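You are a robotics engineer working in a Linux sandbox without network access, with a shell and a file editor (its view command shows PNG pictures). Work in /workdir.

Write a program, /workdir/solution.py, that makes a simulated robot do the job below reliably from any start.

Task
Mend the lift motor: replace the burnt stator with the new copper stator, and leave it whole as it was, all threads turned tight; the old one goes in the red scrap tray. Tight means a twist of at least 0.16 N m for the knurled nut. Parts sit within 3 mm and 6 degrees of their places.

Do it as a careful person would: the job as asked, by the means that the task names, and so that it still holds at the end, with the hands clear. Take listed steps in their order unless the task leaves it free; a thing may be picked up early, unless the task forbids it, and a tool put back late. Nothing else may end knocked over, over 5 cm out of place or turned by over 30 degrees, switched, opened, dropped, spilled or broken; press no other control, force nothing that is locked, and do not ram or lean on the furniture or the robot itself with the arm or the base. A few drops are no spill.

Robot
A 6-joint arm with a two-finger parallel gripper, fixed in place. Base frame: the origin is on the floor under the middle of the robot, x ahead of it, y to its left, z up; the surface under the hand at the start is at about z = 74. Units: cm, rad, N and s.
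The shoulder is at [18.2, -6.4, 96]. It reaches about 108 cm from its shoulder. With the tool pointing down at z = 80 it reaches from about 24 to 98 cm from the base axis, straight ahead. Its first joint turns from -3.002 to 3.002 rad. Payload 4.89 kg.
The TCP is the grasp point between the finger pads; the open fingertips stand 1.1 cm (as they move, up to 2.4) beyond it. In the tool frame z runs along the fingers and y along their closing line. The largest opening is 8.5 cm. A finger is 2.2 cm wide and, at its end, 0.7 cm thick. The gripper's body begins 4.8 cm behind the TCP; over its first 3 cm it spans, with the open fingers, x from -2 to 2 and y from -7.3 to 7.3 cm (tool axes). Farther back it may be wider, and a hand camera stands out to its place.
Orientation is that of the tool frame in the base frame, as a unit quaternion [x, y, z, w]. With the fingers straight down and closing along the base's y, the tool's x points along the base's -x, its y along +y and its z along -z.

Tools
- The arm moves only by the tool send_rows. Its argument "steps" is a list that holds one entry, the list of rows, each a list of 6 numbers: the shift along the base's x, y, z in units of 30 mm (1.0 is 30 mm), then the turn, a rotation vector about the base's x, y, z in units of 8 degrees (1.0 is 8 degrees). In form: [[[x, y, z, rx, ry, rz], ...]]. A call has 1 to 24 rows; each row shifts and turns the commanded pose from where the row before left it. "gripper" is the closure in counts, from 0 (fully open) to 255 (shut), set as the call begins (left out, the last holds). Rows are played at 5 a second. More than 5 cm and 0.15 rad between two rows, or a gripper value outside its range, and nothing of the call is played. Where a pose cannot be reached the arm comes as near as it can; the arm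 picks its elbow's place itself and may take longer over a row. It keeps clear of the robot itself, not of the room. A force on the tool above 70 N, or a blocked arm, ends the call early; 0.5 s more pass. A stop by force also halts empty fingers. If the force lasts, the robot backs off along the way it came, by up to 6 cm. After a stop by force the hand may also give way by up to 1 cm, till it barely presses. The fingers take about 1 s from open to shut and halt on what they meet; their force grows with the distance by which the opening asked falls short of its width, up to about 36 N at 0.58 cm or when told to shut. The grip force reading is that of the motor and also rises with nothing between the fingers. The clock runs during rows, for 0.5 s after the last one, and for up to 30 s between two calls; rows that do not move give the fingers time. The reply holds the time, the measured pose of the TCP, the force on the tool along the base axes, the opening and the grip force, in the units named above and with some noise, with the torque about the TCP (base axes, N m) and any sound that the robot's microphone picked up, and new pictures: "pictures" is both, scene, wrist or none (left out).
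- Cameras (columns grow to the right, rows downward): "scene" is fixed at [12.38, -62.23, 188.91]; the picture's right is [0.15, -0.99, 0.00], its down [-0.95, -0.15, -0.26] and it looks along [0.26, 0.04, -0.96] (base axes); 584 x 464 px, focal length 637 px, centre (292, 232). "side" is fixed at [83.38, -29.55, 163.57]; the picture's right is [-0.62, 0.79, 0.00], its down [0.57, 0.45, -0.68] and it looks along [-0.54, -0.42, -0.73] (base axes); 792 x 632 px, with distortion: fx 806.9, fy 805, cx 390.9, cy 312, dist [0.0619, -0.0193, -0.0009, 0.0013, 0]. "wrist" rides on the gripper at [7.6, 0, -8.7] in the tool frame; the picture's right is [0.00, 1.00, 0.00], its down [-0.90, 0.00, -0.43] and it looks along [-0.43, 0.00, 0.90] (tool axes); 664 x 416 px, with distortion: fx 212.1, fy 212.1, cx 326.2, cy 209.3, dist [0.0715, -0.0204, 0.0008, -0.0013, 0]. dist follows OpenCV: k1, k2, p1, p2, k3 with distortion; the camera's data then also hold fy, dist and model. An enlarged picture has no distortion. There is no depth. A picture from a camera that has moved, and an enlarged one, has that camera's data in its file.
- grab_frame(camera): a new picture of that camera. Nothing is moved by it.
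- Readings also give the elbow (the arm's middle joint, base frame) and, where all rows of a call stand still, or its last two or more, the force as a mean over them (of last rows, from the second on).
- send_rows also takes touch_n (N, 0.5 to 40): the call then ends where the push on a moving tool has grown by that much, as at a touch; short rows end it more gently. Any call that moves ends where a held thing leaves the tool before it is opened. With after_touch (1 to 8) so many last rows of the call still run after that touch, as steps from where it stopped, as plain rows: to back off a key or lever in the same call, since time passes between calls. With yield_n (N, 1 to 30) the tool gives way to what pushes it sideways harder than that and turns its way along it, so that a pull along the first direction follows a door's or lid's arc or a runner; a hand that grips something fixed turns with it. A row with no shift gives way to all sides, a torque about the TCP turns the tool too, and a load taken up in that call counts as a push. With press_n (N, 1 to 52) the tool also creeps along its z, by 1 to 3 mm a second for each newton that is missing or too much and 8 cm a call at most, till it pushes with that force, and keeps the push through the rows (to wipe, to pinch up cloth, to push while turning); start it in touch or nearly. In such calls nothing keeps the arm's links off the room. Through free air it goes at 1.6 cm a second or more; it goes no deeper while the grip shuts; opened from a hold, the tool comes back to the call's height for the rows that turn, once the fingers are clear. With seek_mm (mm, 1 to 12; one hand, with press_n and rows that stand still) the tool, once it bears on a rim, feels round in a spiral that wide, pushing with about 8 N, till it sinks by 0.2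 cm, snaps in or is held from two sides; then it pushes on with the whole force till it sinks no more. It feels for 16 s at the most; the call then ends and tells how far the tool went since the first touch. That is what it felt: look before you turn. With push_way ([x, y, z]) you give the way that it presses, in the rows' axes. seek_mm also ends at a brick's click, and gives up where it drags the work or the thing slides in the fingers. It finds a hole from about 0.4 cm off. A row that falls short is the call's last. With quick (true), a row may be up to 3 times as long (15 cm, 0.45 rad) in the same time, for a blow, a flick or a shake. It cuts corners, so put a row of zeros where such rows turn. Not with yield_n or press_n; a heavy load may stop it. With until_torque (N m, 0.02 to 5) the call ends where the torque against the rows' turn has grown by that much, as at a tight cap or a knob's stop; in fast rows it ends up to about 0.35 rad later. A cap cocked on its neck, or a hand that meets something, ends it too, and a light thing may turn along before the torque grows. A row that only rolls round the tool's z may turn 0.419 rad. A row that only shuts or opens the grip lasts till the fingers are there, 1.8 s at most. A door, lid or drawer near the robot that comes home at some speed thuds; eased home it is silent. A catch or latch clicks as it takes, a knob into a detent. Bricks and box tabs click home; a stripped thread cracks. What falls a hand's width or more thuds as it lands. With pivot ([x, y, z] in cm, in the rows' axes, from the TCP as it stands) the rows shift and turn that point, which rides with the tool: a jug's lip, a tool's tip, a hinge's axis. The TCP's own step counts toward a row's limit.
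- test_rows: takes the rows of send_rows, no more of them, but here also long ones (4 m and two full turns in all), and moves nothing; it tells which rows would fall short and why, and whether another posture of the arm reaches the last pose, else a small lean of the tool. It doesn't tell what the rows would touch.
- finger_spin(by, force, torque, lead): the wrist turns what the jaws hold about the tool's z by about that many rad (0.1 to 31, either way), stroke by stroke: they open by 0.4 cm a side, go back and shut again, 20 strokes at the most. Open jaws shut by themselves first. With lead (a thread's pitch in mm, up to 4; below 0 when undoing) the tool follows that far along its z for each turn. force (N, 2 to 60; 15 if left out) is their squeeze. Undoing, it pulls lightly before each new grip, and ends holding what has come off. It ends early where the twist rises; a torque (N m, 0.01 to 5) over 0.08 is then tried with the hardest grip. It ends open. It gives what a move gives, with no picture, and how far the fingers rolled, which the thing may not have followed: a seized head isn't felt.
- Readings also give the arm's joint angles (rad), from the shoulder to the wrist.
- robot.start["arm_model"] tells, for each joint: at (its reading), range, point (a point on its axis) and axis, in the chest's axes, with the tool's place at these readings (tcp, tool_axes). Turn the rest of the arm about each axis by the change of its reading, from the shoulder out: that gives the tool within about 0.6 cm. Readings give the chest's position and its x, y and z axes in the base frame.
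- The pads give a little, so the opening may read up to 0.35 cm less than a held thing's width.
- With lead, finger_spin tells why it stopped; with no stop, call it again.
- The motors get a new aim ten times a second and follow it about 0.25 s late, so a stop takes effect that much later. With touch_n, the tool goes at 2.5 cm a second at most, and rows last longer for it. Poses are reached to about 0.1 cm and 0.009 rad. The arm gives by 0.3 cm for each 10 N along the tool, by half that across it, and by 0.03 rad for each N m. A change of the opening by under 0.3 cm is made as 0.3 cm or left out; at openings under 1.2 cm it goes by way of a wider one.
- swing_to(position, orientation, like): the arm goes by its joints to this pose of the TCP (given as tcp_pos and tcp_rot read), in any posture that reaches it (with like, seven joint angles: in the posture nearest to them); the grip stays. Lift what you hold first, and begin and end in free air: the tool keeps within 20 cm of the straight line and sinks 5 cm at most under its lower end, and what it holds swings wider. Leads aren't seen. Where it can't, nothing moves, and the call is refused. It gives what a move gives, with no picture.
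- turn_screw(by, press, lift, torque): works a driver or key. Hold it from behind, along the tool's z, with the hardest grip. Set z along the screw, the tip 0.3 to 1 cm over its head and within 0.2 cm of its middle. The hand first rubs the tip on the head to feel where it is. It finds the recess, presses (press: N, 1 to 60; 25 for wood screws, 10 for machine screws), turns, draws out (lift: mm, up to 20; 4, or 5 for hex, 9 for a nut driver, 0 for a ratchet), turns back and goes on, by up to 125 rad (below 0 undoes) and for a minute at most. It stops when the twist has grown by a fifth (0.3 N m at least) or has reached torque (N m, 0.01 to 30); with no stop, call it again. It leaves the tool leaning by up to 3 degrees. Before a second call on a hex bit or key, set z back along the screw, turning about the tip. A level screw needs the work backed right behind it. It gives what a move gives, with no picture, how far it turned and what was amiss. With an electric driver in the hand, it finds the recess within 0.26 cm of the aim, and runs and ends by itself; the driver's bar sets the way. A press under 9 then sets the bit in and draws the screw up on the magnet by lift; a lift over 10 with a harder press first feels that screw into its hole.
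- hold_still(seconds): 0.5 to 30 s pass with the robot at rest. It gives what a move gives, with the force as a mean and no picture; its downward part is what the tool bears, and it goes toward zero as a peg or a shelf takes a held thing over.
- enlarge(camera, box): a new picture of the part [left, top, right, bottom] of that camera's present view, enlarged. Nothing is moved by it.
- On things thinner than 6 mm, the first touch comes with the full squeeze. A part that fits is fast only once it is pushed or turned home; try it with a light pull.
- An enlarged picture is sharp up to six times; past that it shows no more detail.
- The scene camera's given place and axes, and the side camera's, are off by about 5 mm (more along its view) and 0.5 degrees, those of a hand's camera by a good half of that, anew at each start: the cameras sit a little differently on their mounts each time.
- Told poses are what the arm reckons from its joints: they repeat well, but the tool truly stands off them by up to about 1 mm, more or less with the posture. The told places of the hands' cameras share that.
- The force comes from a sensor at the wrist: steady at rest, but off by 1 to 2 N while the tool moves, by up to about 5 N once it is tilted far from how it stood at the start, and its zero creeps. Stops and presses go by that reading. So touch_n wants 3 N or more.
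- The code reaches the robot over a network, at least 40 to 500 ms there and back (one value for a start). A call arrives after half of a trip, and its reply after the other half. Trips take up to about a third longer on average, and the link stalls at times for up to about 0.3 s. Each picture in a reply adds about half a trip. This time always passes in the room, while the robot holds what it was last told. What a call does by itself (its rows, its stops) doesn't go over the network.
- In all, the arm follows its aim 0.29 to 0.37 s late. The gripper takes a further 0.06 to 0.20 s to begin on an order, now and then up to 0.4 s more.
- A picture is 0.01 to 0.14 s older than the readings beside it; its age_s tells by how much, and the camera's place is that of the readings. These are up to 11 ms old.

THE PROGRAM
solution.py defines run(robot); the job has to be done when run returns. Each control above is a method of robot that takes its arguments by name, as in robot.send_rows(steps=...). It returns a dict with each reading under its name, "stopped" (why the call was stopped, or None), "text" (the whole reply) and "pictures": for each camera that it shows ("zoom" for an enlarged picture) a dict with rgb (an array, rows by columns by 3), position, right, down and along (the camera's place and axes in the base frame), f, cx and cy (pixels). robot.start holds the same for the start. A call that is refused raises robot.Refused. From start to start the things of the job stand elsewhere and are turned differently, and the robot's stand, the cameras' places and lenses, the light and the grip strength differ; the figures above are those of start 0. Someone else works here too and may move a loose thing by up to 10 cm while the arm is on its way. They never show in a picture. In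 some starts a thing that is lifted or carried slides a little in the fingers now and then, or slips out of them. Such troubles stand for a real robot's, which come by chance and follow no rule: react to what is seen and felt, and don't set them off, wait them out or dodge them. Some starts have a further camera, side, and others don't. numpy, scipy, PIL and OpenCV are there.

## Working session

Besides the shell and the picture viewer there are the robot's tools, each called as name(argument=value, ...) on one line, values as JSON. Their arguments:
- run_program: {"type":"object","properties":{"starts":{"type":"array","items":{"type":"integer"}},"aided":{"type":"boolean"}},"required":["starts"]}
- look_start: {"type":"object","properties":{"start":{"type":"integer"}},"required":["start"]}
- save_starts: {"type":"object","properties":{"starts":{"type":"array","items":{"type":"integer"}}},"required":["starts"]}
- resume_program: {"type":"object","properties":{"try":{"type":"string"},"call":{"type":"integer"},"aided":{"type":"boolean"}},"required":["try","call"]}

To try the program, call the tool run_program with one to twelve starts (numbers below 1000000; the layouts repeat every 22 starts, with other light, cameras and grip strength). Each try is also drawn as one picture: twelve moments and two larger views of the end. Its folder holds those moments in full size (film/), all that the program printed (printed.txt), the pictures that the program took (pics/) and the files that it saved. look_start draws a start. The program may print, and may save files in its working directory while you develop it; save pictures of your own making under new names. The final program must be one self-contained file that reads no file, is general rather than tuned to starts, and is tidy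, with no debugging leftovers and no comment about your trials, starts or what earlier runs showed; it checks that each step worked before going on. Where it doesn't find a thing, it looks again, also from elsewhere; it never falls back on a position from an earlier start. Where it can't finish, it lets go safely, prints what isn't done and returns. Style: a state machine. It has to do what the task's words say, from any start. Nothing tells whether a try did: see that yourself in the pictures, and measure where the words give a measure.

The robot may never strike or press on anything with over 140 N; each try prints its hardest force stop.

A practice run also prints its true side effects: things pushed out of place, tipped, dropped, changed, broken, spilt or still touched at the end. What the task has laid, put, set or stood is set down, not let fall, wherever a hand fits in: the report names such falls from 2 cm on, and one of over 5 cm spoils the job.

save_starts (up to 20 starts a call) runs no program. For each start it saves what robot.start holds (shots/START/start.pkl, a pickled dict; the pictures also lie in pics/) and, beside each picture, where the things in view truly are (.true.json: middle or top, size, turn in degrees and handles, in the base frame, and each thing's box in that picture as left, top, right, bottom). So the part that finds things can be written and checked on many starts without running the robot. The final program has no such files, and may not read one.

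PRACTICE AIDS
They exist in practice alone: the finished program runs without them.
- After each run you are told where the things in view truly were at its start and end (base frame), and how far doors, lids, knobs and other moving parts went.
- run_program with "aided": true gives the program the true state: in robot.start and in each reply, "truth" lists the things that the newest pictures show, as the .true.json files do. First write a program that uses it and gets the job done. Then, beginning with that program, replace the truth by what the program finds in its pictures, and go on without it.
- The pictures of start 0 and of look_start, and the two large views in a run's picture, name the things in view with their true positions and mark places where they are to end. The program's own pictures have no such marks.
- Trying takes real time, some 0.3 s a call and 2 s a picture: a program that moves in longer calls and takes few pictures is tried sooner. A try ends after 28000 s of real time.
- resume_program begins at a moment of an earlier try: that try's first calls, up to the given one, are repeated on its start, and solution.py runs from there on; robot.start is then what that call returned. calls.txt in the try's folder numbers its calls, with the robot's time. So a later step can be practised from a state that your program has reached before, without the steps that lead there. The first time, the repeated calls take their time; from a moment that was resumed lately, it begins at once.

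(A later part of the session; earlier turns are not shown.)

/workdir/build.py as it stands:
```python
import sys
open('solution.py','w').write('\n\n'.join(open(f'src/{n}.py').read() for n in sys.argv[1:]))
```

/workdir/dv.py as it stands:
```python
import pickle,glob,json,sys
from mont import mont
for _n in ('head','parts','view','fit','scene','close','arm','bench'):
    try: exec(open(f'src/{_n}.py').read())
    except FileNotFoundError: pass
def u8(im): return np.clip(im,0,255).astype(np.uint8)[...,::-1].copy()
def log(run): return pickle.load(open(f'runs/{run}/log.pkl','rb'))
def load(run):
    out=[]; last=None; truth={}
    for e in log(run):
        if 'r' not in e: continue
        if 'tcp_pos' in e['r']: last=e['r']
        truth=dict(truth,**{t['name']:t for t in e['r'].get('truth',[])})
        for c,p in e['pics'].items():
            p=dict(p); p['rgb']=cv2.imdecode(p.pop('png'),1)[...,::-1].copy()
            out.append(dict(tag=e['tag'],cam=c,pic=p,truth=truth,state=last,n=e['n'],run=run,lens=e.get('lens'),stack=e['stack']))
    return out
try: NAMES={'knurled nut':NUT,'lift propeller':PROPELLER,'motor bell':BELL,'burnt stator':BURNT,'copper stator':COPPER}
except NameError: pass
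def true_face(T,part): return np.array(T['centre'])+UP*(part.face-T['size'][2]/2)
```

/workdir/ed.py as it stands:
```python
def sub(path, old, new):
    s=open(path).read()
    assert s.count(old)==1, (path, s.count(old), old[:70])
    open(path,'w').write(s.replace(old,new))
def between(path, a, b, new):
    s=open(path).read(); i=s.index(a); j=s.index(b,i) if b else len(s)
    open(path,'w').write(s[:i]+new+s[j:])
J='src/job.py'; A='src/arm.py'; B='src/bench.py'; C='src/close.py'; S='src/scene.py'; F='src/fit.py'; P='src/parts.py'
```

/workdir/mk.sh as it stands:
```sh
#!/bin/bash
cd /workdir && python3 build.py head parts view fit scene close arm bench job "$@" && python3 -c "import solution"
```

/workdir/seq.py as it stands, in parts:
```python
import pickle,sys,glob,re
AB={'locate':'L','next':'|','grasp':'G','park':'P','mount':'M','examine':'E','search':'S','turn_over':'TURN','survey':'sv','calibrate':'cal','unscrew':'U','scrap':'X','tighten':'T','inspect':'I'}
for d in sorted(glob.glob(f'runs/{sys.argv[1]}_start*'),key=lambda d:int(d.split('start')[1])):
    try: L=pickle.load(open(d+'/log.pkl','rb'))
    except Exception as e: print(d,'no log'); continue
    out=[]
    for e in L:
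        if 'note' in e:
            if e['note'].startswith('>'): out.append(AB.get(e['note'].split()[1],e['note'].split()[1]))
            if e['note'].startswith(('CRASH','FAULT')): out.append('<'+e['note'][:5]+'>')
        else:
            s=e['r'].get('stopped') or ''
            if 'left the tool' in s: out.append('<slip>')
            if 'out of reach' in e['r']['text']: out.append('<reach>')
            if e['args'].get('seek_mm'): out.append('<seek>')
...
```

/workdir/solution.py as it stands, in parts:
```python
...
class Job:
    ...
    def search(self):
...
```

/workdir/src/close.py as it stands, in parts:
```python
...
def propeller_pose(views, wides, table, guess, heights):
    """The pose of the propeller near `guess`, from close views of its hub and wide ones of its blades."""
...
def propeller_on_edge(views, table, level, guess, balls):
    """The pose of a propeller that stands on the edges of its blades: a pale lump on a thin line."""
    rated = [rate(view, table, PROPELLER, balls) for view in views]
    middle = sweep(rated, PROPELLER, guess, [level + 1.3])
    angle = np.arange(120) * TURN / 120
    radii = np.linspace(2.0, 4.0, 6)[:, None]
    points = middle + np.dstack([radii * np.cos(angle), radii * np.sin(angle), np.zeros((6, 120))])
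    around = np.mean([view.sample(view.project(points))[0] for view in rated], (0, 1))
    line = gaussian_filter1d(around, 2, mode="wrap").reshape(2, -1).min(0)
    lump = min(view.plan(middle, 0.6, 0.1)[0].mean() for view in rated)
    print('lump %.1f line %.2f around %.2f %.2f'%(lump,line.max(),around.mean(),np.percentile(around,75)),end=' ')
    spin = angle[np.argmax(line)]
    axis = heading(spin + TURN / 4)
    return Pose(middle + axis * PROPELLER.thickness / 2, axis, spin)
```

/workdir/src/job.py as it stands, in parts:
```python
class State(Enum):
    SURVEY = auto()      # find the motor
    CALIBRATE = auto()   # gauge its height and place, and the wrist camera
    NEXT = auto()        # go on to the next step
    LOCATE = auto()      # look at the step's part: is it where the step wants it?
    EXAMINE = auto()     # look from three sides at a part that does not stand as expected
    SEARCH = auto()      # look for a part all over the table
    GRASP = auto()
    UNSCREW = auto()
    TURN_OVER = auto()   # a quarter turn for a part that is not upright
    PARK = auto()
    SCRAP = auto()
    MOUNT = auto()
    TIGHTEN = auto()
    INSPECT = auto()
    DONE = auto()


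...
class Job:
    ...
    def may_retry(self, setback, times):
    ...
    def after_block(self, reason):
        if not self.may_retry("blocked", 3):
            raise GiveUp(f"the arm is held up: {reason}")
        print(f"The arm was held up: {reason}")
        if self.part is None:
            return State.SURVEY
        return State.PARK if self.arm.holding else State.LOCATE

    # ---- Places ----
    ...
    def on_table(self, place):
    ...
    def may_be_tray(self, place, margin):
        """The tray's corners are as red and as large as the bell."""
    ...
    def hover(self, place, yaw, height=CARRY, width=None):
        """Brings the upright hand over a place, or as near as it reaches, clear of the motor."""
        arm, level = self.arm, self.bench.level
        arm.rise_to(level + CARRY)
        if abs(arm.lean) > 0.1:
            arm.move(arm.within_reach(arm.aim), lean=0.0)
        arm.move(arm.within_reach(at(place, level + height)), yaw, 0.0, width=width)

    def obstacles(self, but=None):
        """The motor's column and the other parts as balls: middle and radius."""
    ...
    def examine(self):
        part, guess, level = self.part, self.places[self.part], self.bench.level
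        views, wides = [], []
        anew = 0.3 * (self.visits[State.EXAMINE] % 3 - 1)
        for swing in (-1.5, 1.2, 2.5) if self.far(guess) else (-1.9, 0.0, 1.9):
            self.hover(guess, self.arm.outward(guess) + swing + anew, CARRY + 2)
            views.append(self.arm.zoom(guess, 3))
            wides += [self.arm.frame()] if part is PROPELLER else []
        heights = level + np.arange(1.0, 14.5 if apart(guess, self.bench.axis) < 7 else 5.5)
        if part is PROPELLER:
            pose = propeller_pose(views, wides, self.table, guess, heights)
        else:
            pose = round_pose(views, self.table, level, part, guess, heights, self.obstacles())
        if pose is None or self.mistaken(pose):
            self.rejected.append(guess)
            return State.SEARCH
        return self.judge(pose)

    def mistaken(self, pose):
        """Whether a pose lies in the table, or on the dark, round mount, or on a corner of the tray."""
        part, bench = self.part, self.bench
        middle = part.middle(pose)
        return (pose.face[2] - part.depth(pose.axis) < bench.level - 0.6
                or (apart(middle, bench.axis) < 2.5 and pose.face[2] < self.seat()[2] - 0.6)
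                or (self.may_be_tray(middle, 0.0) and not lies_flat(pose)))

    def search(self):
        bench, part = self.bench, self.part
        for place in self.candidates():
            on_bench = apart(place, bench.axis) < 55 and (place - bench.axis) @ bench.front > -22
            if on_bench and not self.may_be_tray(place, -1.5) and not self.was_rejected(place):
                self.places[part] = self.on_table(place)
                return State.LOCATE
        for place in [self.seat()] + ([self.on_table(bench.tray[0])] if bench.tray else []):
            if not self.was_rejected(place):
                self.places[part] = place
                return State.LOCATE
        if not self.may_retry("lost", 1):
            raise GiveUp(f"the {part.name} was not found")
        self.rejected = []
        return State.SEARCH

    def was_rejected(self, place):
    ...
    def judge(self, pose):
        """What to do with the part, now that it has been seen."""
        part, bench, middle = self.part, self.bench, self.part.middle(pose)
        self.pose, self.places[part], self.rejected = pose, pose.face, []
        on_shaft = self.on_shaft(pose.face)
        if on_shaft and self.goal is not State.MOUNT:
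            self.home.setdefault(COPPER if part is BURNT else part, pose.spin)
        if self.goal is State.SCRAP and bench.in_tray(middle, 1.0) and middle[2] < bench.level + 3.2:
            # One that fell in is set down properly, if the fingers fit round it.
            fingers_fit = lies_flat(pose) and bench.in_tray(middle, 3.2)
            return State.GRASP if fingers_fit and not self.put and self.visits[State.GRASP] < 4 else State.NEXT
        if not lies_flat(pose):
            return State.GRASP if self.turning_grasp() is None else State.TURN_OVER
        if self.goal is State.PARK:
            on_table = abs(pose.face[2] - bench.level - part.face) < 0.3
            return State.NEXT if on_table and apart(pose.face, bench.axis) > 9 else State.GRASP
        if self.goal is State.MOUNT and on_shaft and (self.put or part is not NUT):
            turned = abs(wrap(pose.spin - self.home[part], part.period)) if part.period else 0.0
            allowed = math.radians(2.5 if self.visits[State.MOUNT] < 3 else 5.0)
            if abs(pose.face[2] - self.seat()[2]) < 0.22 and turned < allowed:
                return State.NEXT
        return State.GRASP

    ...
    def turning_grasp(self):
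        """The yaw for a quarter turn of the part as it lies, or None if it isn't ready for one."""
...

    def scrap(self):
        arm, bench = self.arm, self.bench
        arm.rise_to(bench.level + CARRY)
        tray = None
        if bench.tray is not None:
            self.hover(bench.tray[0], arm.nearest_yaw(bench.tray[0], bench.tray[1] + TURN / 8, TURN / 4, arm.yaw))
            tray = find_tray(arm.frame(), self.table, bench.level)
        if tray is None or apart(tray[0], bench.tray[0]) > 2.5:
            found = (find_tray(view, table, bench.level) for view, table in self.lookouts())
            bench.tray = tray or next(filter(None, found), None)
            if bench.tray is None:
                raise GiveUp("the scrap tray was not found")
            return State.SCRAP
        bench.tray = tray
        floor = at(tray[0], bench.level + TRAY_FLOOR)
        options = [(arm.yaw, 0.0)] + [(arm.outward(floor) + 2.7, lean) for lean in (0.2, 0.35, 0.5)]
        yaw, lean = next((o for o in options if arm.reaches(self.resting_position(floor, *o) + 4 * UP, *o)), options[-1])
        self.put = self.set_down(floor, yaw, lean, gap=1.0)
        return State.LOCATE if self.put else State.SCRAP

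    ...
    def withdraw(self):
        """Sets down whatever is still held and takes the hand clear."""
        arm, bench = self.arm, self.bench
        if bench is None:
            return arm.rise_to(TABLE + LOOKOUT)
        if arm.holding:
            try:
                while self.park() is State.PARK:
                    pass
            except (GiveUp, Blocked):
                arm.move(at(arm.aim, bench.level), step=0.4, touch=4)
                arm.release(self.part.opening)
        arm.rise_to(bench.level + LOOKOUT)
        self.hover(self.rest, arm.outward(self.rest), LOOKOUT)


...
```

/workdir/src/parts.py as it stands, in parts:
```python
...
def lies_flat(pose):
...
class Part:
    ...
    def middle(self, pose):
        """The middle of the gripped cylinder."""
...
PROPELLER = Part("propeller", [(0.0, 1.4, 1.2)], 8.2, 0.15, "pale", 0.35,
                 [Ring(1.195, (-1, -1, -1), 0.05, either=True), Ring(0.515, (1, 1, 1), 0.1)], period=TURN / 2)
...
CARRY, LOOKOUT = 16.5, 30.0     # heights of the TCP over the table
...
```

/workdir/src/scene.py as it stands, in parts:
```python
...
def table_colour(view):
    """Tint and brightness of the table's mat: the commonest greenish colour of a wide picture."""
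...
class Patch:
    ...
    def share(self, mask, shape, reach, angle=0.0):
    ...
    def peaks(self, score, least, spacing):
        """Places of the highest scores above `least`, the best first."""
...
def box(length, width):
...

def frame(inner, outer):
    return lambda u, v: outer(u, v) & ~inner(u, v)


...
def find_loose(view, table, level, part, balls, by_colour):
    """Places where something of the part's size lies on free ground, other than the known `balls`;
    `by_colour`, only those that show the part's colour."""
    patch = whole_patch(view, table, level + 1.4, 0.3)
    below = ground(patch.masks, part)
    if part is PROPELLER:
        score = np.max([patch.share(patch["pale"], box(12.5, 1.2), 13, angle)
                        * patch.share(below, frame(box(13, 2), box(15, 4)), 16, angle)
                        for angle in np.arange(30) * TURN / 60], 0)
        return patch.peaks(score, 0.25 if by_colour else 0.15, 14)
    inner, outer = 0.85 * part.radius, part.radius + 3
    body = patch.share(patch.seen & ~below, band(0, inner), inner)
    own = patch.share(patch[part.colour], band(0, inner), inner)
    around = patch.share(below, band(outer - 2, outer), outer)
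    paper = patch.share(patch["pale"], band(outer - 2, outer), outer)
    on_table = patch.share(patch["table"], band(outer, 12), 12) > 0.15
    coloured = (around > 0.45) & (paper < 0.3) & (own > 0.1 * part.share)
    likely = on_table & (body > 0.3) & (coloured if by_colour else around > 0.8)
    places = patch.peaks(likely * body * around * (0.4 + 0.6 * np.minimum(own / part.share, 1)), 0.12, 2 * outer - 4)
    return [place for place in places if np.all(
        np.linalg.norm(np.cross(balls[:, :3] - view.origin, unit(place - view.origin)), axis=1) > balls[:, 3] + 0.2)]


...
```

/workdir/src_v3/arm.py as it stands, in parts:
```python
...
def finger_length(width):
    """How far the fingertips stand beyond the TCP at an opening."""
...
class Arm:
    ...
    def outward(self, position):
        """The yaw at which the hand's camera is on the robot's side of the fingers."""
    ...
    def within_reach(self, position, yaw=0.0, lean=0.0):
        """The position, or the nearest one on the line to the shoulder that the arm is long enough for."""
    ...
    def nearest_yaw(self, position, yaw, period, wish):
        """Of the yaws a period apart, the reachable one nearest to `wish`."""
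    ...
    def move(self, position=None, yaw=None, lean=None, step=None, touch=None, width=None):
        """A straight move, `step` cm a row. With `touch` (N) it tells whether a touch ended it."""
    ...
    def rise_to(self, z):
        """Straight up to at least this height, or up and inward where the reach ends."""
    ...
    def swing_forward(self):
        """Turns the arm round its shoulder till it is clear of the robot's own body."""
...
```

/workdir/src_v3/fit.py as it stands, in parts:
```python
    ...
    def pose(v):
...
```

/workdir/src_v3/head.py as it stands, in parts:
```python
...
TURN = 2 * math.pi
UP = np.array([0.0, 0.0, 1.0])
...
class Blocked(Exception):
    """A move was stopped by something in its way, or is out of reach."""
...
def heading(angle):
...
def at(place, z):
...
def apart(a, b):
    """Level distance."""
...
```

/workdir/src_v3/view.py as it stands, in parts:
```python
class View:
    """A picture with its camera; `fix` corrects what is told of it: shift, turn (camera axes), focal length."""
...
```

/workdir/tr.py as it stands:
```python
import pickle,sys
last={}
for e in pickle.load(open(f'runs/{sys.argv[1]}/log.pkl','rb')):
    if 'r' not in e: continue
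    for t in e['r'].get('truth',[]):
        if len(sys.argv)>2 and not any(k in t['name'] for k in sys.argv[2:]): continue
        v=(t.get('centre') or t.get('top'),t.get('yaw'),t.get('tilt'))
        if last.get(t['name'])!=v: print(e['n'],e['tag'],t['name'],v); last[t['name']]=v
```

```bash
cd /workdir && grep 'err 0' o.txt | awk '!($2>0.6 && $4>-0.4 && $6<0.1)' | cut -c1-100; echo; grep -v 'err 0' o.txt | awk '$2>0.6 && $4>-0.8 && $4<0.3 && $6<-0.3' | cut -c1-100; python3 - <<'E'
from ed import *
sub(C,'''    print('lump %.1f line %.2f around %.2f %.2f'%(lump,line.max(),around.mean(),np.percentile(around,75)),end=' ')
''','''    if lump < 0.8 or around.mean() > -0.4 or not -0.7 < line.max() < 0.25:
        return None
''')
sub(C,'''"""The pose of a propeller that stands on the edges of its blades: a pale lump on a thin line."""''','''"""The pose of a propeller that stands on the edges of its blades (a pale lump on a thin line), or None."""''')
sub(J,'''            pose = propeller_pose(views, wides, self.table, guess, heights)
''','''            pose = (propeller_pose(views, wides, self.table, guess, heights)
                    or propeller_on_edge(views, self.table, level, guess, self.obstacles()))
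''')
sub(J,'''    TURN_OVER = auto()   # a quarter turn for a part that is not upright
''','''    TURN_OVER = auto()   # a quarter turn for a part that is not upright
    NUDGE = auto()       # push a propeller that the fingers cannot take
''')
sub(J,'''        if not lies_flat(pose):
            return State.GRASP if self.turning_grasp() is None else State.TURN_OVER
''','''        if part is PROPELLER and middle[2] < bench.level + 2.5 and (pose.axis[2] < 0.7 or len(self.bumps) > 1):
            return State.NUDGE
        if not lies_flat(pose):
            return State.GRASP if part is PROPELLER or self.turning_grasp() is None else State.TURN_OVER
''')
sub(J,'''    def scrap(self):
''','''    def nudge(self):
        """Pushes the hub across the blades, away from the motor; a propeller that stands on edge falls flat."""
        arm, bench, hub = self.arm, self.bench, self.part.middle(self.pose)
        way = heading(self.pose.spin + TURN / 4)
        way *= math.copysign(1, way @ (hub - bench.axis))
        place = hub - 2.6 * way + UP * (0.4 + finger_length(0.0))
        self.bumps = []
        self.hover(place, arm.nearest_yaw(place, math.atan2(-way[1], -way[0]), TURN / 4, arm.outward(place)), width=0.0)
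        arm.move(at(arm.aim, place[2] + 3), step=1.0, touch=8)
        if arm.move(place, step=0.4, touch=4):
            arm.move(arm.aim + 0.1 * UP)
        arm.move(arm.aim + 5 * way, step=0.4, touch=10)
        self.places[self.part] = self.on_table(hub + 4 * way)
        return State.LOCATE

    def scrap(self):
''')
E
sed -i "s/'turn_over':'TURN'/'turn_over':'TURN','nudge':'NUDGE'/" seq.py; python3 - <<'E'
import pickle
for run,lo,hi in (('020_start6',236,250),('020_start10',555,565)):
    for e in pickle.load(open(f'/workdir/runs/{run}/log.pkl','rb')):
        if 'r' in e and lo<=e['n']<=hi and 'tcp_pos' in e['r'] and e['name']=='send_rows': print(run,e['n'],e['stack'][:3],e['r']['tcp_pos'],[round(j,2) for j in e['r']['joint angles']],e['r']['contact_force'],(e['r']['stopped'] or '')[:40])
for e in pickle.load(open(f'/workdir/runs/020_start6/log.pkl','rb')):
    if 'r' in e and '70 N' in (e['r'].get('stopped') or ''): print(e['n'],e['stack'],e['r']['tcp_pos'],e['r']['tcp_rot'],e['r']['contact_force'],e['r']['ft_torque'])
E
```

```text
lump 1.0 line -0.42 around -0.70 -0.47 start1 200 tilt 74 err 0.1 dspin 0 off 8
lump 1.0 line -0.58 around -0.47 0.00 start7 218 tilt 106 err 0.1 dspin -3 off 7
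lump 1.0 line -0.40 around -0.50 -0.02 start7 371 tilt 106 err 0.2 dspin -6 off 7
lump 0.9 line -0.57 around -0.48 0.05 start7 489 tilt 106 err 0.1 dspin 0 off 7
lump 1.0 line -0.58 around -0.62 -0.32 start16 318 tilt 74 err 0.1 dspin -5 off 8
lump 1.0 line -0.59 around -0.61 -0.32 start16 453 tilt 74 err 0.2 dspin -2 off 8

lump 0.9 line -0.46 around -0.79 -0.81 start0 73 tilt 74 err 7.4 dspin 1 off 4
lump 0.7 line -0.45 around -0.74 -0.71 start3 171 tilt 13 err 11.2 dspin -34 off 4
020_start6 236 ['release', 'take_hold', 'grasp'] [41.94, -56.33, 77.07] [-1.2, 0.7, 0.0, 1.64, 2.34, 1.57, -0.88] [0.3, -0.4, -0.7] 
020_start6 237 ['move', 'back_off', 'take_hold'] [41.89, -56.29, 81.54] [-1.2, 0.63, 0.0, 1.62, 2.25, 1.57, -0.88] [0.0, 0.4, -1.6] 
020_start6 238 ['move', 'rise_to', 'hover'] [41.89, -56.27, 90.61] [-1.2, 0.51, 0.0, 1.55, 2.05, 1.57, -0.88] [0.6, 0.6, -1.8] 
020_start6 239 ['move', 'hover', 'locate'] [49.32, -58.5, 90.59] [-1.12, 0.64, 0.0, 1.33, 1.98, 1.57, -1.13] [0.3, 0.9, -1.1] 
020_start6 242 ['move', 'hover', 'examine'] [49.26, -58.49, 92.5] [-1.12, 0.62, 0.0, 1.31, 1.94, 1.57, 1.9] [0.8, -0.6, -0.8] 
020_start6 245 ['move', 'hover', 'examine'] [49.26, -58.49, 92.47] [-1.12, 0.62, 0.0, 1.31, 1.94, 1.57, -0.01] [0.3, 0.3, -0.9] 
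020_start6 248 ['move', 'hover', 'examine'] [49.27, -58.5, 92.45] [-1.12, 0.62, 0.0, 1.31, 1.93, 1.57, -1.9] [-0.4, -0.2, -0.6] 
020_start10 555 ['move', 'hover', 'look_down'] [53.3, -55.92, 104.15] [-1.05, 0.57, 0.0, 1.08, 1.65, 1.58, 0.0] [-0.6, 0.1, -0.2] 
020_start10 558 ['move', 'hover', 'locate'] [-3.6, -67.35, 90.6] [-1.91, 0.54, 0.0, 1.5, 2.04, 1.57, -1.93] [0.1, -0.2, -0.1] 
020_start10 561 ['move', 'rise_to', 'withdraw'] [-3.55, -67.32, 104.14] [-1.91, 0.43, 0.0, 1.29, 1.73, 1.57, -1.93] [-0.9, 0.1, -1.5] 
020_start10 562 ['move', 'hover', 'withdraw'] [-2.66, -65.75, 104.14] [-1.91, 0.39, 0.0, 1.35, 1.75, 1.57, -1.75] [-0.5, -0.3, -0.2] 
408 ['move', 'hover', 'locate', 'g', 'run', 'run'] [35.28, -84.23, 90.65] [-0.006, 1.0, -0.002, 0.0] [0.6, 0.3, -0.9] [-0.03, 0.1, 0.01]
```

```bash
cd /workdir && python3 - <<'E'
from ed import *
sub(S,'''        score = np.max([patch.share(patch["pale"], box(12.5, 1.2), 13, angle)
                        * patch.share(below, frame(box(13, 2), box(15, 4)), 16, angle)
                        for angle in np.arange(30) * TURN / 60], 0)
        return patch.peaks(score, 0.25 if by_colour else 0.15, 14)
''','''        score = np.max([patch.share(patch["pale"], box(12.5, 1.2), 13, angle)
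                        * patch.share(below, strip(13, 2, 4), 14, angle) * patch.share(below, strip(13, -4, -2), 14, angle)
                        for angle in np.arange(30) * TURN / 60], 0)
        return patch.peaks(score, 0.2 if by_colour else 0.1, 14)
''')
sub(S,'''def frame(inner, outer):''','''def strip(length, low, high):
    return lambda u, v: (np.abs(u) <= length) & (v >= low) & (v <= high)


def frame(inner, outer):''')
sub(J,'''        arm, level = self.arm, self.bench.level
        arm.rise_to(level + CARRY)
        if abs(arm.lean) > 0.1:
            arm.move(arm.within_reach(arm.aim), lean=0.0)
        arm.move(arm.within_reach(at(place, level + height)), yaw, 0.0, width=width)
''','''        arm, bench = self.arm, self.bench
        arm.rise_to(bench.level + CARRY)
        if abs(arm.lean) > 0.1:
            arm.move(arm.within_reach(arm.aim), lean=0.0)
        # Tall things stand behind the motor: there the hand feels its way.
        touch = 12 if (place - bench.axis) @ bench.front < -12 else None
        if arm.move(arm.within_reach(at(place, bench.level + height)), yaw, 0.0, touch=touch, width=width):
            arm.move(arm.aim + 6 * bench.front)
            raise Blocked("something stands in the way")
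''')
sub(J,'''        if not self.may_retry("blocked", 3):''','''        if not self.may_retry("blocked", 5):''')
sub(J,'''        return State.PARK if self.arm.holding else State.LOCATE
''','''        if self.arm.holding:
            return State.PARK
        self.rejected += [self.places[self.part]] if self.part in self.places else []
        return State.SEARCH
''')
sub(J,'''            on_bench = apart(place, bench.axis) < 55 and (place - bench.axis) @ bench.front > -22
            if on_bench and not self.may_be_tray(place, -1.5) and not self.was_rejected(place):
''','''            near = apart(place, bench.axis) < 55 and (place - bench.axis) @ bench.front > -22
            faced = abs(self.arm.outward(place)) < self.arm.SWING
            if near and faced and not self.may_be_tray(place, -1.5) and not self.was_rejected(place):
''')
sub(J,'''        arm.rise_to(bench.level + LOOKOUT)
        self.hover(self.rest''','''        arm.rise_to(bench.level + LOOKOUT)
        arm.swing_forward()
        self.hover(self.rest''')
sub(J,'''                or (self.may_be_tray(middle, 0.0) and not lies_flat(pose)))''','''                or (part is PROPELLER and pose.axis[2] < 0.5 and apart(middle, bench.axis) < 6)
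                or (self.may_be_tray(middle, 0.0) and not lies_flat(pose)))''')
sub(J,'''"""Whether a pose lies in the table, or on the dark, round mount, or on a corner of the tray."""''','''"""Whether a pose lies in the table, or on the round mount, its pale label or a corner of the tray."""''')
E
cat > t7.py <<'E'
from dv import *
for run in sys.argv[1:]:
    L=load(run); LL=log(run); table=table_colour(View([e for e in L if e['cam']=='wrist'][0]['pic'],rows=228))
    tr=[(e['n'],t) for e in LL if 'r' in e for t in e['r'].get('truth',[]) if t['name']=='lift propeller']
    P=tr[-1][1]; n0=max(k for k,t in tr if t['centre']!=P['centre'])
    es=[e for e in L if e['tag'].startswith('search prop') and e['n']>n0]
    if not es: es=[e for e in L if e['tag'].startswith('search prop')]; P=[t for k,t in tr if k>es[0]['n']][0]
    out=[]; seen=[]
    for e in es:
        v=View(e['pic'],e['lens'],rows=228) if e['cam']=='wrist' else View(e['pic'])
        if any(np.linalg.norm(v.origin-o)<1 for o in seen): continue
        seen.append(v.origin); t=table if e['cam']=='wrist' else table_colour(v)
        out.append(e['cam'][:2]+str([round(apart(p,P['centre'])) for p in find_loose(v,t,74,PROPELLER,None,True)])+str([round(apart(p,P['centre'])) for p in find_loose(v,t,74,PROPELLER,None,False)]).replace(' ',''))
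    print(run[4:],P['tilt'],' '.join(out[:8]))
E
python3 t7.py 020_start0 020_start1 020_start3 020_start6 020_start7 020_start10 020_start16 020_start4 020_start8 020_start9 019_start4
```

```text
start0 74 wr[1, 26, 16][1,26,16,37,18] sc[25, 45, 44, 28, 38, 10][25,45,44,28,38,10,40,13] si[23, 29, 23][23,29,23,5,38,10,85,26] wr[8][8,7] wr[26, 6][26,6,23,12,25] wr[9, 24, 24, 6][9,24,24,6,25,54] wr[][27] wr[10, 23, 22][10,23,22,5,33]
start1 74 wr[0][0,15] sc[26, 22, 29, 46, 28, 28, 11][26,22,29,46,28,28,11,41] si[1, 23, 15, 29, 33][1,23,15,29,33,46,46,29] wr[0][0,15,15] wr[9, 25, 23][9,25,23,9,23] wr[0][0,43,15,15] wr[][17] wr[0, 28, 23][0,28,23,48,15,15]
start3 74 wr[1][1,15,15] sc[35, 28, 55, 41, 30, 39][35,28,55,41,30,39,9,48] si[11, 30, 5, 90, 29, 23][11,30,5,90,29,23,61,44] wr[1][1,15,15] wr[28, 29, 36, 41][28,29,36,41,58,27,10,16] wr[2, 25, 28][2,25,28,14,26,52] wr[][41,16,54] wr[1, 30, 15][1,30,15,20]
start6 74 wr[0][0,20,15] sc[18, 45, 40, 22][18,45,40,22,24,59,26,4] si[1, 21, 16, 19, 40][1,21,16,19,40,51,37,52] wr[0][0,15,15] wr[11, 21, 6][11,21,6,20,62,38] wr[][6,10,46] wr[][37,18,33,50] wr[26, 35, 3][26,35,3,18,46,14]
start7 106 wr[9, 7][9,7] sc[1, 36, 15, 36, 45][1,36,15,36,45,47,23,45] si[0, 15, 24, 36, 15, 25][0,15,24,36,15,25,40,49] wr[8, 8][8,8] wr[9, 27, 7][9,27,7,19] wr[8][8,7,45] wr[][] wr[26, 4, 36][26,4,36,13,19]
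start10 74 wr[0][0,15,53,15] sc[42, 30, 8, 33, 20][42,30,8,33,20,49,27,47] si[11, 4, 30, 48][11,4,30,48,27,38,40,18] wr[9][9,6,19] wr[2, 27][2,27,34,56,14] wr[1, 15][1,15,48,21]
start16 74 wr[1, 38][1,38,16,25,14] wr[29, 41, 23][29,41,23,26] sc[1, 29, 41, 15, 43, 23, 63, 37][1,29,41,15,43,23,63,37] si[1, 31, 15, 21, 44][1,31,15,21,44,18,31,18] wr[1, 36][1,36,16,23,14] wr[11, 6][11,6,21,19,32]
start4 165 wr[5][5,20,11,16] sc[4, 11, 38, 33, 29, 45, 19][4,11,38,33,29,45,19,48]
start8 169 wr[0, 14, 32][0,14,32,15,18,47]
start9 0 wr[0, 15, 15][0,15,15,39,27] wr[34, 53, 40, 38][34,53,40,38,31,20,16]
start4 0 wr[2, 17][2,17,13]
```

```bash
cd /workdir && python3 mkfault.py '{"0":[["prop","park",0,2,16.5,0,0]],"1":[["prop","park",0,4,16.5,0,0]],"3":[["prop","park",1,5.5,14,10,0]],"4":[["prop","park",0,14,14,-75,0]],"6":[["prop","park",2,3,16.5,20,90]],"7":[["prop","mount",0,7,12,0,0]],"9":[["prop","park",0,-4,16.5,0,0]],"10":[["prop","park",0,20,6,-74,0]],"16":[["prop","mount",0,9,12,15,90]]}' && ./mk.sh debug fault && echo ok
```

```text
ok
```

run_program(starts=[0,1,3,4,6,7,9,10,16], aided=true)

```text
start 0: the program ran to its end; ended at 1363 s after 532 calls; force stops 0; side effects: none; picture: runs/021_start0/film.png
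truly, at the start (base frame, cm): copper stator middle [50.1, -62.9, 75.0], turned -164.0 degrees; motor bell middle [43.0, -70.5, 80.5], turned 180.0 degrees; lift propeller middle [43.0, -70.5, 82.9], turned 180.0 degrees; knurled nut middle [43.0, -70.5, 84.7], turned 180.0 degrees; red scrap tray top [19.4, -65.4, 74.4], turned 157.0 degrees; blade carton middle [-7.0, -85.5, 77.0], turned 90.0 degrees
truly, at the end (base frame, cm): copper stator middle [43.0, -70.5, 79.6], turned -179.0 degrees; motor bell middle [43.0, -70.5, 80.5], turned 180.0 degrees; lift propeller middle [43.0, -70.5, 82.9], turned 0.0 degrees; knurled nut middle [43.0, -70.5, 84.7], turned -176.0 degrees; burnt stator middle [19.4, -65.1, 75.4], turned -160.0 degrees; red scrap tray top [19.4, -65.4, 74.4], turned 157.0 degrees; blade carton middle [-7.0, -85.5, 77.0], turned 90.0 degrees; scrap tray middle [19.4, -65.4, 75.2], turned 157.0 degrees
The propeller slipped out of the fingers.
The propeller slipped out of the fingers.
The motor is mended, its nut is tight, and the burnt stator lies in the scrap tray.

start 1: the program ran to its end; ended at 1034 s after 455 calls; force stops 0; side effects: none; picture: runs/021_start1/film.png
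truly, at the start (base frame, cm): copper stator middle [60.9, -58.9, 75.0], turned -165.0 degrees; motor bell middle [48.0, -65.5, 80.5], turned 180.0 degrees; lift propeller middle [48.0, -65.5, 82.9], turned 180.0 degrees; knurled nut middle [48.0, -65.5, 84.7], turned 180.0 degrees; red scrap tray top [27.9, -59.7, 74.4], turned -164.0 degrees
truly, at the end (base frame, cm): copper stator middle [60.9, -58.9, 75.0], turned -165.0 degrees; motor bell middle [48.0, -65.5, 80.5], turned -179.0 degrees; lift propeller middle [46.4, -61.9, 75.7], turned 173.0 degrees; knurled nut middle [48.1, -51.5, 75.1], turned 180.0 degrees; red scrap tray top [27.9, -59.7, 74.4], turned -164.0 degrees; scrap tray middle [27.9, -59.7, 75.2], turned -164.0 degrees; blade carton middle [-2.0, -80.5, 77.0], turned 90.0 degrees
The propeller slipped out of the fingers.
Stopped: EXAMINE keeps failing. Not done, or not checked: park the propeller, park the bell, scrap the burnt stator, mount the copper stator, mount the bell, mount the propeller, mount the knurled nut.

start 3: the program ran to its end; ended at 937 s after 347 calls; force stops 0; side effects: none; picture: runs/021_start3/film.png
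truly, at the start (base frame, cm): copper stator middle [51.9, -63.6, 75.0], turned -51.0 degrees; motor bell middle [38.0, -65.5, 80.5], turned 180.0 degrees; lift propeller middle [38.0, -65.5, 82.9], turned 180.0 degrees; knurled nut middle [38.0, -65.5, 84.7], turned 180.0 degrees; red scrap tray top [20.0, -58.8, 74.4], turned -165.0 degrees; scrap tray middle [20.0, -58.8, 75.2], turned -165.0 degrees
truly, at the end (base frame, cm): copper stator middle [38.0, -65.5, 79.6], turned -60.0 degrees; motor bell middle [38.0, -65.5, 80.5], turned -180.0 degrees; lift propeller middle [38.0, -65.5, 82.9], turned -180.0 degrees; knurled nut middle [38.0, -65.5, 84.7], turned -105.0 degrees; burnt stator middle [20.2, -58.8, 75.4], turned 147.0 degrees; red scrap tray top [20.0, -58.8, 74.4], turned -165.0 degrees; scrap tray middle [20.0, -58.8, 75.2], turned -165.0 degrees
The propeller slipped out of the fingers.
The motor is mended, its nut is tight, and the burnt stator lies in the scrap tray.

start 4: the program ran to its end; ended at 658 s after 196 calls; force stops 0; side effects: none; picture: runs/021_start4/film.png
truly, at the start (base frame, cm): copper stator middle [61.0, -56.2, 75.0], turned 172.0 degrees; motor bell middle [43.0, -65.5, 80.5], turned 180.0 degrees; lift propeller middle [43.0, -65.5, 82.9], turned 180.0 degrees; knurled nut middle [43.0, -65.5, 84.7], turned 180.0 degrees; red scrap tray top [26.6, -59.0, 74.4], turned -175.0 degrees; scrap tray middle [26.6, -59.0, 75.2], turned -175.0 degrees
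truly, at the end (base frame, cm): copper stator middle [43.0, -65.5, 79.6], turned 179.0 degrees; motor bell middle [43.0, -65.5, 80.5], turned -180.0 degrees; lift propeller middle [43.0, -65.5, 82.9], turned -179.0 degrees; knurled nut middle [43.0, -65.5, 84.7], turned 135.0 degrees; burnt stator middle [26.5, -59.1, 75.4], turned 141.0 degrees; red scrap tray top [26.6, -59.0, 74.4], turned -175.0 degrees; scrap tray middle [26.6, -59.0, 75.2], turned -175.0 degrees
The propeller slipped out of the fingers.
The motor is mended, its nut is tight, and the burnt stator lies in the scrap tray.

start 6: the program ran to its end; ended at 791 s after 281 calls; force stops 0; side effects: none; picture: runs/021_start6/film.png
truly, at the start (base frame, cm): copper stator middle [69.8, -60.6, 75.0], turned -93.0 degrees; motor bell middle [48.0, -65.5, 80.5], turned 180.0 degrees; lift propeller middle [48.0, -65.5, 82.9], turned 180.0 degrees; knurled nut middle [48.0, -65.5, 84.7], turned 180.0 degrees; red scrap tray top [25.3, -60.7, 74.4], turned -179.0 degrees; scrap tray middle [25.3, -60.7, 75.2], turned -179.0 degrees
truly, at the end (base frame, cm): copper stator middle [48.0, -65.5, 79.6], turned -90.0 degrees; motor bell middle [48.0, -65.5, 80.5], turned 180.0 degrees; lift propeller middle [47.9, -65.5, 82.9], turned 0.0 degrees; knurled nut middle [48.0, -65.5, 84.7], turned 164.0 degrees; burnt stator middle [25.0, -60.8, 75.4], turned 141.0 degrees; red scrap tray top [25.3, -60.7, 74.4], turned -179.0 degrees; scrap tray middle [25.3, -60.7, 75.2], turned -179.0 degrees
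The propeller slipped out of the fingers.
The propeller slipped out of the fingers.
The motor is mended, its nut is tight, and the burnt stator lies in the scrap tray.

start 7: the program ran to its end; ended at 918 s after 339 calls; force stops 0; side effects: none; picture: runs/021_start7/film.png
truly, at the start (base frame, cm): copper stator middle [57.7, -69.3, 75.0], turned -81.0 degrees; motor bell middle [48.0, -65.5, 80.5], turned 180.0 degrees; lift propeller middle [48.0, -65.5, 82.9], turned 180.0 degrees; knurled nut middle [48.0, -65.5, 84.7], turned 180.0 degrees; red scrap tray top [35.4, -69.6, 74.4], turned 177.0 degrees; blade carton middle [-2.0, -80.5, 77.0], turned 90.0 degrees
truly, at the end (base frame, cm): copper stator middle [48.0, -65.6, 79.6], turned -89.0 degrees; motor bell middle [48.0, -65.5, 80.5], turned -180.0 degrees; lift propeller middle [48.0, -65.6, 82.9], turned 179.0 degrees; knurled nut middle [48.0, -65.5, 84.7], turned 5.0 degrees; burnt stator middle [35.2, -69.6, 75.4], turned -141.0 degrees; red scrap tray top [35.4, -69.6, 74.4], turned 177.0 degrees; blade carton middle [-2.0, -80.5, 77.0], turned 90.0 degrees; scrap tray middle [35.4, -69.6, 75.2], turned 177.0 degrees
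The propeller slipped out of the fingers.
The motor is mended, its nut is tight, and the burnt stator lies in the scrap tray.

start 9: the program ran to its end; ended at 761 s after 217 calls; force stops 0; side effects: none; picture: runs/021_start9/film.png
truly, at the start (base frame, cm): copper stator middle [47.9, -80.7, 75.0], turned 7.0 degrees; motor bell middle [38.0, -70.5, 80.5], turned 180.0 degrees; lift propeller middle [38.0, -70.5, 82.9], turned 180.0 degrees; knurled nut middle [38.0, -70.5, 84.7], turned 180.0 degrees; red scrap tray top [18.6, -72.4, 74.4], turned -155.0 degrees
truly, at the end (base frame, cm): copper stator middle [38.0, -70.5, 79.6], turned 0.0 degrees; motor bell middle [38.0, -70.5, 80.5], turned -180.0 degrees; lift propeller middle [38.0, -70.5, 82.9], turned -179.0 degrees; knurled nut middle [38.0, -70.5, 84.7], turned -94.0 degrees; burnt stator middle [18.8, -72.5, 75.4], turned 159.0 degrees; red scrap tray top [18.6, -72.4, 74.4], turned -155.0 degrees
The propeller slipped out of the fingers.
The motor is mended, its nut is tight, and the burnt stator lies in the scrap tray.

start 10: the program ran to its end; ended at 787 s after 249 calls; force stops 0; side effects: none; picture: runs/021_start10/film.png
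truly, at the start (base frame, cm): copper stator middle [67.2, -70.5, 75.0], turned -148.0 degrees; motor bell middle [48.0, -65.5, 80.5], turned 180.0 degrees; lift propeller middle [48.0, -65.5, 82.9], turned 180.0 degrees; knurled nut middle [48.0, -65.5, 84.7], turned 180.0 degrees; red scrap tray top [27.4, -62.4, 74.4], turned -146.0 degrees; blade carton middle [-2.0, -80.5, 77.0], turned 90.0 degrees
truly, at the end (base frame, cm): copper stator middle [48.0, -65.5, 79.6], turned -120.0 degrees; motor bell middle [47.9, -65.5, 80.5], turned 180.0 degrees; lift propeller middle [48.0, -65.5, 82.9], turned -180.0 degrees; knurled nut middle [48.0, -65.5, 84.7], turned 134.0 degrees; burnt stator middle [27.3, -62.2, 75.4], turned 171.0 degrees; red scrap tray top [27.4, -62.4, 74.4], turned -146.0 degrees; scrap tray middle [27.4, -62.4, 75.2], turned -146.0 degrees; blade carton middle [-2.0, -80.5, 77.0], turned 90.0 degrees
The propeller slipped out of the fingers.
The bell slipped out of the fingers.
The motor is mended, its nut is tight, and the burnt stator lies in the scrap tray.

start 16: the program ran to its end; ended at 807 s after 228 calls; force stops 0; side effects: none; picture: runs/021_start16/film.png
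truly, at the start (base frame, cm): copper stator middle [66.1, -60.7, 75.0], turned -40.0 degrees; motor bell middle [53.0, -65.5, 80.5], turned 180.0 degrees; lift propeller middle [53.0, -65.5, 82.9], turned 180.0 degrees; knurled nut middle [53.0, -65.5, 84.7], turned 180.0 degrees; red scrap tray top [27.9, -65.9, 74.4], turned 159.0 degrees
truly, at the end (base frame, cm): copper stator middle [52.9, -65.5, 79.6], turned -30.0 degrees; motor bell middle [53.0, -65.5, 80.5], turned 180.0 degrees; lift propeller middle [52.9, -65.5, 82.9], turned -178.0 degrees; knurled nut middle [53.0, -65.5, 84.7], turned 164.0 degrees; burnt stator middle [27.9, -65.8, 75.4], turned -153.0 degrees; red scrap tray top [27.9, -66.0, 74.4], turned 159.0 degrees
The propeller slipped out of the fingers.
The motor is mended, its nut is tight, and the burnt stator lies in the scrap tray.
```

```bash
cd /workdir && cp -r src src_v4; python3 seq.py 021 | sed 's/L E S/e/g; s/ L G M L |/ m/g; s/ L G P L |/ p/g' | cut -c1-260; for s in 1 0 3 7; do echo "== $s"; python3 tr.py 021_start$s prop | grep -v "88\.[0-9]\]" | sed 's/propeller lift propeller//' | sed -n 3,16p | tr '\n' ';'; echo; done
```

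```text
0 sv cal | L G U P L | L G <FAULT> e L E G <slip> L E G L E G L E G L E NUDGE L E G L E G L E NUDGE L E G L E G L E NUDGE L E G L E G L E NUDGE L E G P L | p L G X L | S m L G L E G M L | m L G M T L | I
1 sv cal | L G U P L | L G <FAULT> L E G L E G L E NUDGE e L E G L E G L E NUDGE L E G L E G L E NUDGE L E G L E G L E NUDGE L E G L E G L E NUDGE L E G L E G L E NUDGE L E G L
3 sv cal | L G U P L | L G <FAULT> e L | p L G X L | S m m L G L G L NUDGE L E G L G L NUDGE e L G L G L NUDGE e L G L G L NUDGE L E G M L | L G M T L | I
4 sv cal | L G U P L | L G <FAULT> e L | p L G X L | S m m m L G M T L | I
6 sv cal | L G U P L | L G <FAULT> L E NUDGE e L | p L G X L | S L G L E G M L | m L G L G P L G M <slip> e m L G M T L | I
7 sv cal | L G U P L | p p L G X L | S m m L G <FAULT> L G L G L NUDGE L G L G L NUDGE L G P m L E G P L E G P L E G P L G M T L | I
9 sv cal | L G U P L | L G <FAULT> e L | p L G X L | S L G P m m m L G M T L | I
10 sv cal | L G U P L | L G <FAULT> L E NUDGE L | L G P <slip> e L E G P L | L G X L | S L G P m m m L G M T L | I
16 sv cal | L G U P L | p p L G X L E | S L E G M L | m L G <FAULT> L G P m L G M T L | I
== 1
54 grasp  ([48.0, -65.5, 84.9], -180.0, 0);59 grasp  ([46.4, -61.9, 75.7], 173.0, 0);
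== 0
64 grasp  ([43.5, -63.3, 75.2], 158.0, 10);100 grasp  ([44.2, -63.8, 75.2], 152.0, 5);101 grasp  ([44.3, -63.9, 75.2], 153.0, 5);124 grasp  ([44.3, -63.9, 75.2], 154.0, 6);125 grasp  ([45.4, -63.6, 75.0], 140.0, 17);383 grasp  ([45.6, -63.7, 75.1], 143.0, 9);384 grasp  ([45.7, -64.0, 76.6], 146.0, 7);385 grasp  ([42.5, -61.3, 79.5], 146.0, 7);389 park  ([48.6, -48.8, 79.0], 7.0, 8);390 park  ([48.6, -48.8, 74.8], 8.0, 5);391 park  ([48.6, -48.8, 74.7], 8.0, 0);496 grasp  ([48.6, -48.7, 74.7], 8.0, 0);497 grasp  ([48.6, -48.7, 76.7], 8.0, 0);502 mount  ([43.0, -70.5, 86.7], 0.0, 0);
== 3
53 grasp  ([38.0, -65.4, 84.7], 180.0, 0);57 grasp  ([39.0, -59.5, 86.2], -179.0, 10);58 grasp  ([39.0, -48.5, 74.7], 169.0, 0);311 grasp  ([39.1, -48.1, 74.7], 169.0, 0);312 grasp  ([39.1, -48.0, 76.7], 169.0, 0);317 mount  ([38.0, -65.5, 86.6], -179.0, 0);318 mount  ([38.0, -65.5, 82.9], -180.0, 0);
== 7
54 grasp  ([48.0, -65.5, 84.9], -180.0, 0);57 park  ([49.0, -42.5, 78.8], -180.0, 1);58 park  ([49.0, -42.5, 74.7], -180.0, 0);59 park  ([49.0, -42.5, 74.7], 180.0, 0);146 grasp  ([49.0, -42.4, 74.7], 180.0, 0);147 grasp  ([49.0, -42.4, 76.6], 180.0, 0);151 grasp  ([48.1, -58.5, 84.1], 180.0, 0);152 grasp  ([48.1, -58.2, 74.7], 178.0, 0);184 nudge  ([48.3, -53.6, 74.7], 172.0, 0);185 locate  ([48.3, -53.6, 74.7], 171.0, 0);192 grasp  ([48.4, -53.8, 74.7], 171.0, 0);211 nudge  ([49.3, -49.0, 74.7], 173.0, 0);212 locate  ([49.3, -49.0, 74.7], 174.0, 0);219 grasp  ([49.2, -48.9, 74.7], -178.0, 0);
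```

```bash
cd /workdir && python3 - <<'E'
import pickle
for run,lo,hi in (('021_start3',150,235),('021_start1',60,125),('021_start0',125,175)):
    print('==',run); n=0
    for e in pickle.load(open(f'runs/{run}/log.pkl','rb')):
        if 'note' in e:
            t=e['note']
            if lo<=n<=hi and ('choose_grasp' in t or ('judge' in t)): print(' ',t.strip()[:70])
            continue
        n=e['n']; r=e['r']
        if lo<=n<=hi and 'tcp_pos' in r and (e['tag'].startswith('nudge') and e['stack'][1]=='nudge' or r['stopped'] or e['stack'][0]=='grip'): print('    ',n,e['stack'][1],r['tcp_pos'],'w',r['width'],'STOP' if r['stopped'] else '')
E
python3 tr.py 021_start3 nut | sed -n 11,16p
```

```text
== 021_start3
  judge [ 38.13 -65.4   81.74] [0. 0. 1.] NEXT
  judge [ 39.15 -48.47  75.42] [0. 0. 1.] GRASP
  choose_grasp [350.   0.] facing 361.0
     160 reach_round [39.2, -48.51, 78.38] w 4.48 STOP
  judge [ 39.11 -48.47  75.42] [0. 0. 1.] GRASP
  choose_grasp [170.  55.] facing 361.0
     169 reach_round [35.86, -47.91, 78.0] w 4.45 STOP
  judge [ 39.12 -48.47  75.42] [0. 0. 1.] NUDGE
     178 nudge [38.66, -50.93, 80.49] w 0.0 
     179 nudge [38.74, -50.98, 78.6] w 0.0 STOP
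     180 nudge [38.72, -50.95, 78.67] w 0.0 
     181 nudge [39.58, -46.1, 78.71] w 0.0 
  judge [ 39.16 -48.29  75.26] [0.1  0.33 0.94] GRASP
  choose_grasp [350.   0.] facing 361.0
     197 reach_round [39.13, -48.58, 78.31] w 4.48 STOP
  judge [ 39.13 -48.47  75.42] [0. 0. 1.] GRASP
  choose_grasp [350.   0.] facing 361.0
     205 reach_round [39.14, -48.31, 77.08] w 4.59 STOP
  judge [ 39.14 -48.46  75.42] [0. 0. 1.] NUDGE
     212 nudge [38.71, -51.12, 80.54] w 0.0 
     213 nudge [38.66, -51.07, 79.53] w 0.0 STOP
     214 nudge [38.67, -51.07, 79.64] w 0.0 
     215 nudge [39.57, -46.16, 79.62] w 0.0 
  judge [ 39.14 -48.46  75.42] [0. 0. 1.] GRASP
  choose_grasp [350.   0.] facing 361.0
== 021_start1
  judge [ 46.47 -61.92  76.21] [-0.01  0.    1.  ] GRASP
  choose_grasp [534.  55.] facing 360.0
     78 reach_round [43.39, -61.66, 78.6] w 4.45 STOP
  judge [ 46.48 -61.92  76.17] [-0.03 -0.02  1.  ] GRASP
  choose_grasp [534.  55.] facing 360.0
     98 reach_round [43.39, -61.58, 78.38] w 4.45 STOP
  judge [ 46.5  -61.93  76.21] [0.01 0.01 1.  ] NUDGE
     117 nudge [46.09, -64.45, 83.99] w 0.0 STOP
     118 nudge [46.08, -64.45, 83.99] w 0.0 STOP
     119 nudge [46.08, -64.44, 84.08] w 0.0 
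     120 nudge [46.62, -59.51, 84.07] w 0.0 
== 021_start0
     125 lift [42.49, -63.1, 77.87] w 0.0 STOP
  judge [ 45.43 -63.45  75.43] [0.13 0.06 0.99] GRASP
  choose_grasp [499.  55.] facing 360.5
     146 reach_round [43.74, -62.12, 77.05] w 4.44 STOP
  judge [ 45.42 -63.41  75.53] [0.15 0.25 0.96] GRASP
  choose_grasp [500.  55.] facing 360.5
     166 reach_round [43.6, -62.2, 77.16] w 4.44 STOP
38 park knurled nut knurled nut ([37.7, -51.4, 79.2], 166.0, 1)
39 park knurled nut knurled nut ([37.7, -51.5, 75.1], 166.0, 1)
40 park knurled nut knurled nut ([37.7, -51.4, 75.1], 166.0, 0)
58 grasp propeller knurled nut ([37.7, -51.5, 75.1], 166.0, 0)
161 grasp propeller knurled nut ([37.7, -51.6, 75.1], 166.0, 0)
169 grasp propeller knurled nut ([38.8, -52.1, 75.1], 162.0, 0)
```

```bash
cd /workdir && ./mk.sh && wc -l solution.py && awk 'length>120{print FILENAME":"FNR": "$0}' src/{head,parts,view,fit,scene,close,arm,bench,job}.py; python3 - <<'E'
import ast,re,collections
s=open('solution.py').read(); t=ast.parse(s)
words=collections.Counter(re.findall(r'[A-Za-z_]\w*',s))
defs=set()
for n in ast.walk(t):
    if isinstance(n,(ast.FunctionDef,ast.ClassDef)): defs.add(n.name)
    if isinstance(n,ast.Name) and isinstance(n.ctx,ast.Store): defs.add(n.id)
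    if isinstance(n,ast.Attribute) and isinstance(n.ctx,ast.Store): defs.add(n.attr)
    if isinstance(n,ast.alias): defs.add(n.asname or n.name)
print('once:',[d for d in defs if words[d]<2])
for f in ast.walk(t):
    if isinstance(f,ast.FunctionDef):
        st={n.id for n in ast.walk(f) if isinstance(n,ast.Name) and isinstance(n.ctx,ast.Store)}|{a.arg for a in f.args.args}
        ld={n.id for n in ast.walk(f) if isinstance(n,ast.Name) and isinstance(n.ctx,ast.Load)}
        if st-ld-{'_','self'}: print(f.name,st-ld)
print([l for l in s.split('\n') if re.search(r'truth|pickle|open\(|\bl\b|debug',l)])
E
cat build.py
```

```text
1518 solution.py
src/scene.py:11:     counts, reds, blues = np.histogram2d(red[bright], blue[bright], [np.arange(-0.3, 0.12, 0.01), np.arange(-0.6, 0.1, 0.01)])
src/scene.py:127:                         * patch.share(below, strip(13, 2, 4), 14, angle) * patch.share(below, strip(13, -4, -2), 14, angle)
src/close.py:64:         cv2.circle(other, view.project(middle).astype(int).tolist(), round(min(radius * view.scale(middle), 999)), 1, -1)
src/job.py:555:         yaw, lean = next((o for o in options if arm.reaches(self.resting_position(floor, *o) + 4 * UP, *o)), options[-1])
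once: ['survey', 'locate', 'calibrate', 'search', 'examine', 'nudge', 'inspect', '__getitem__', 'tighten', 'unscrew', 'turn_over']
[]
import sys
open('solution.py','w').write('\n\n'.join(open(f'src/{n}.py').read() for n in sys.argv[1:]))
```

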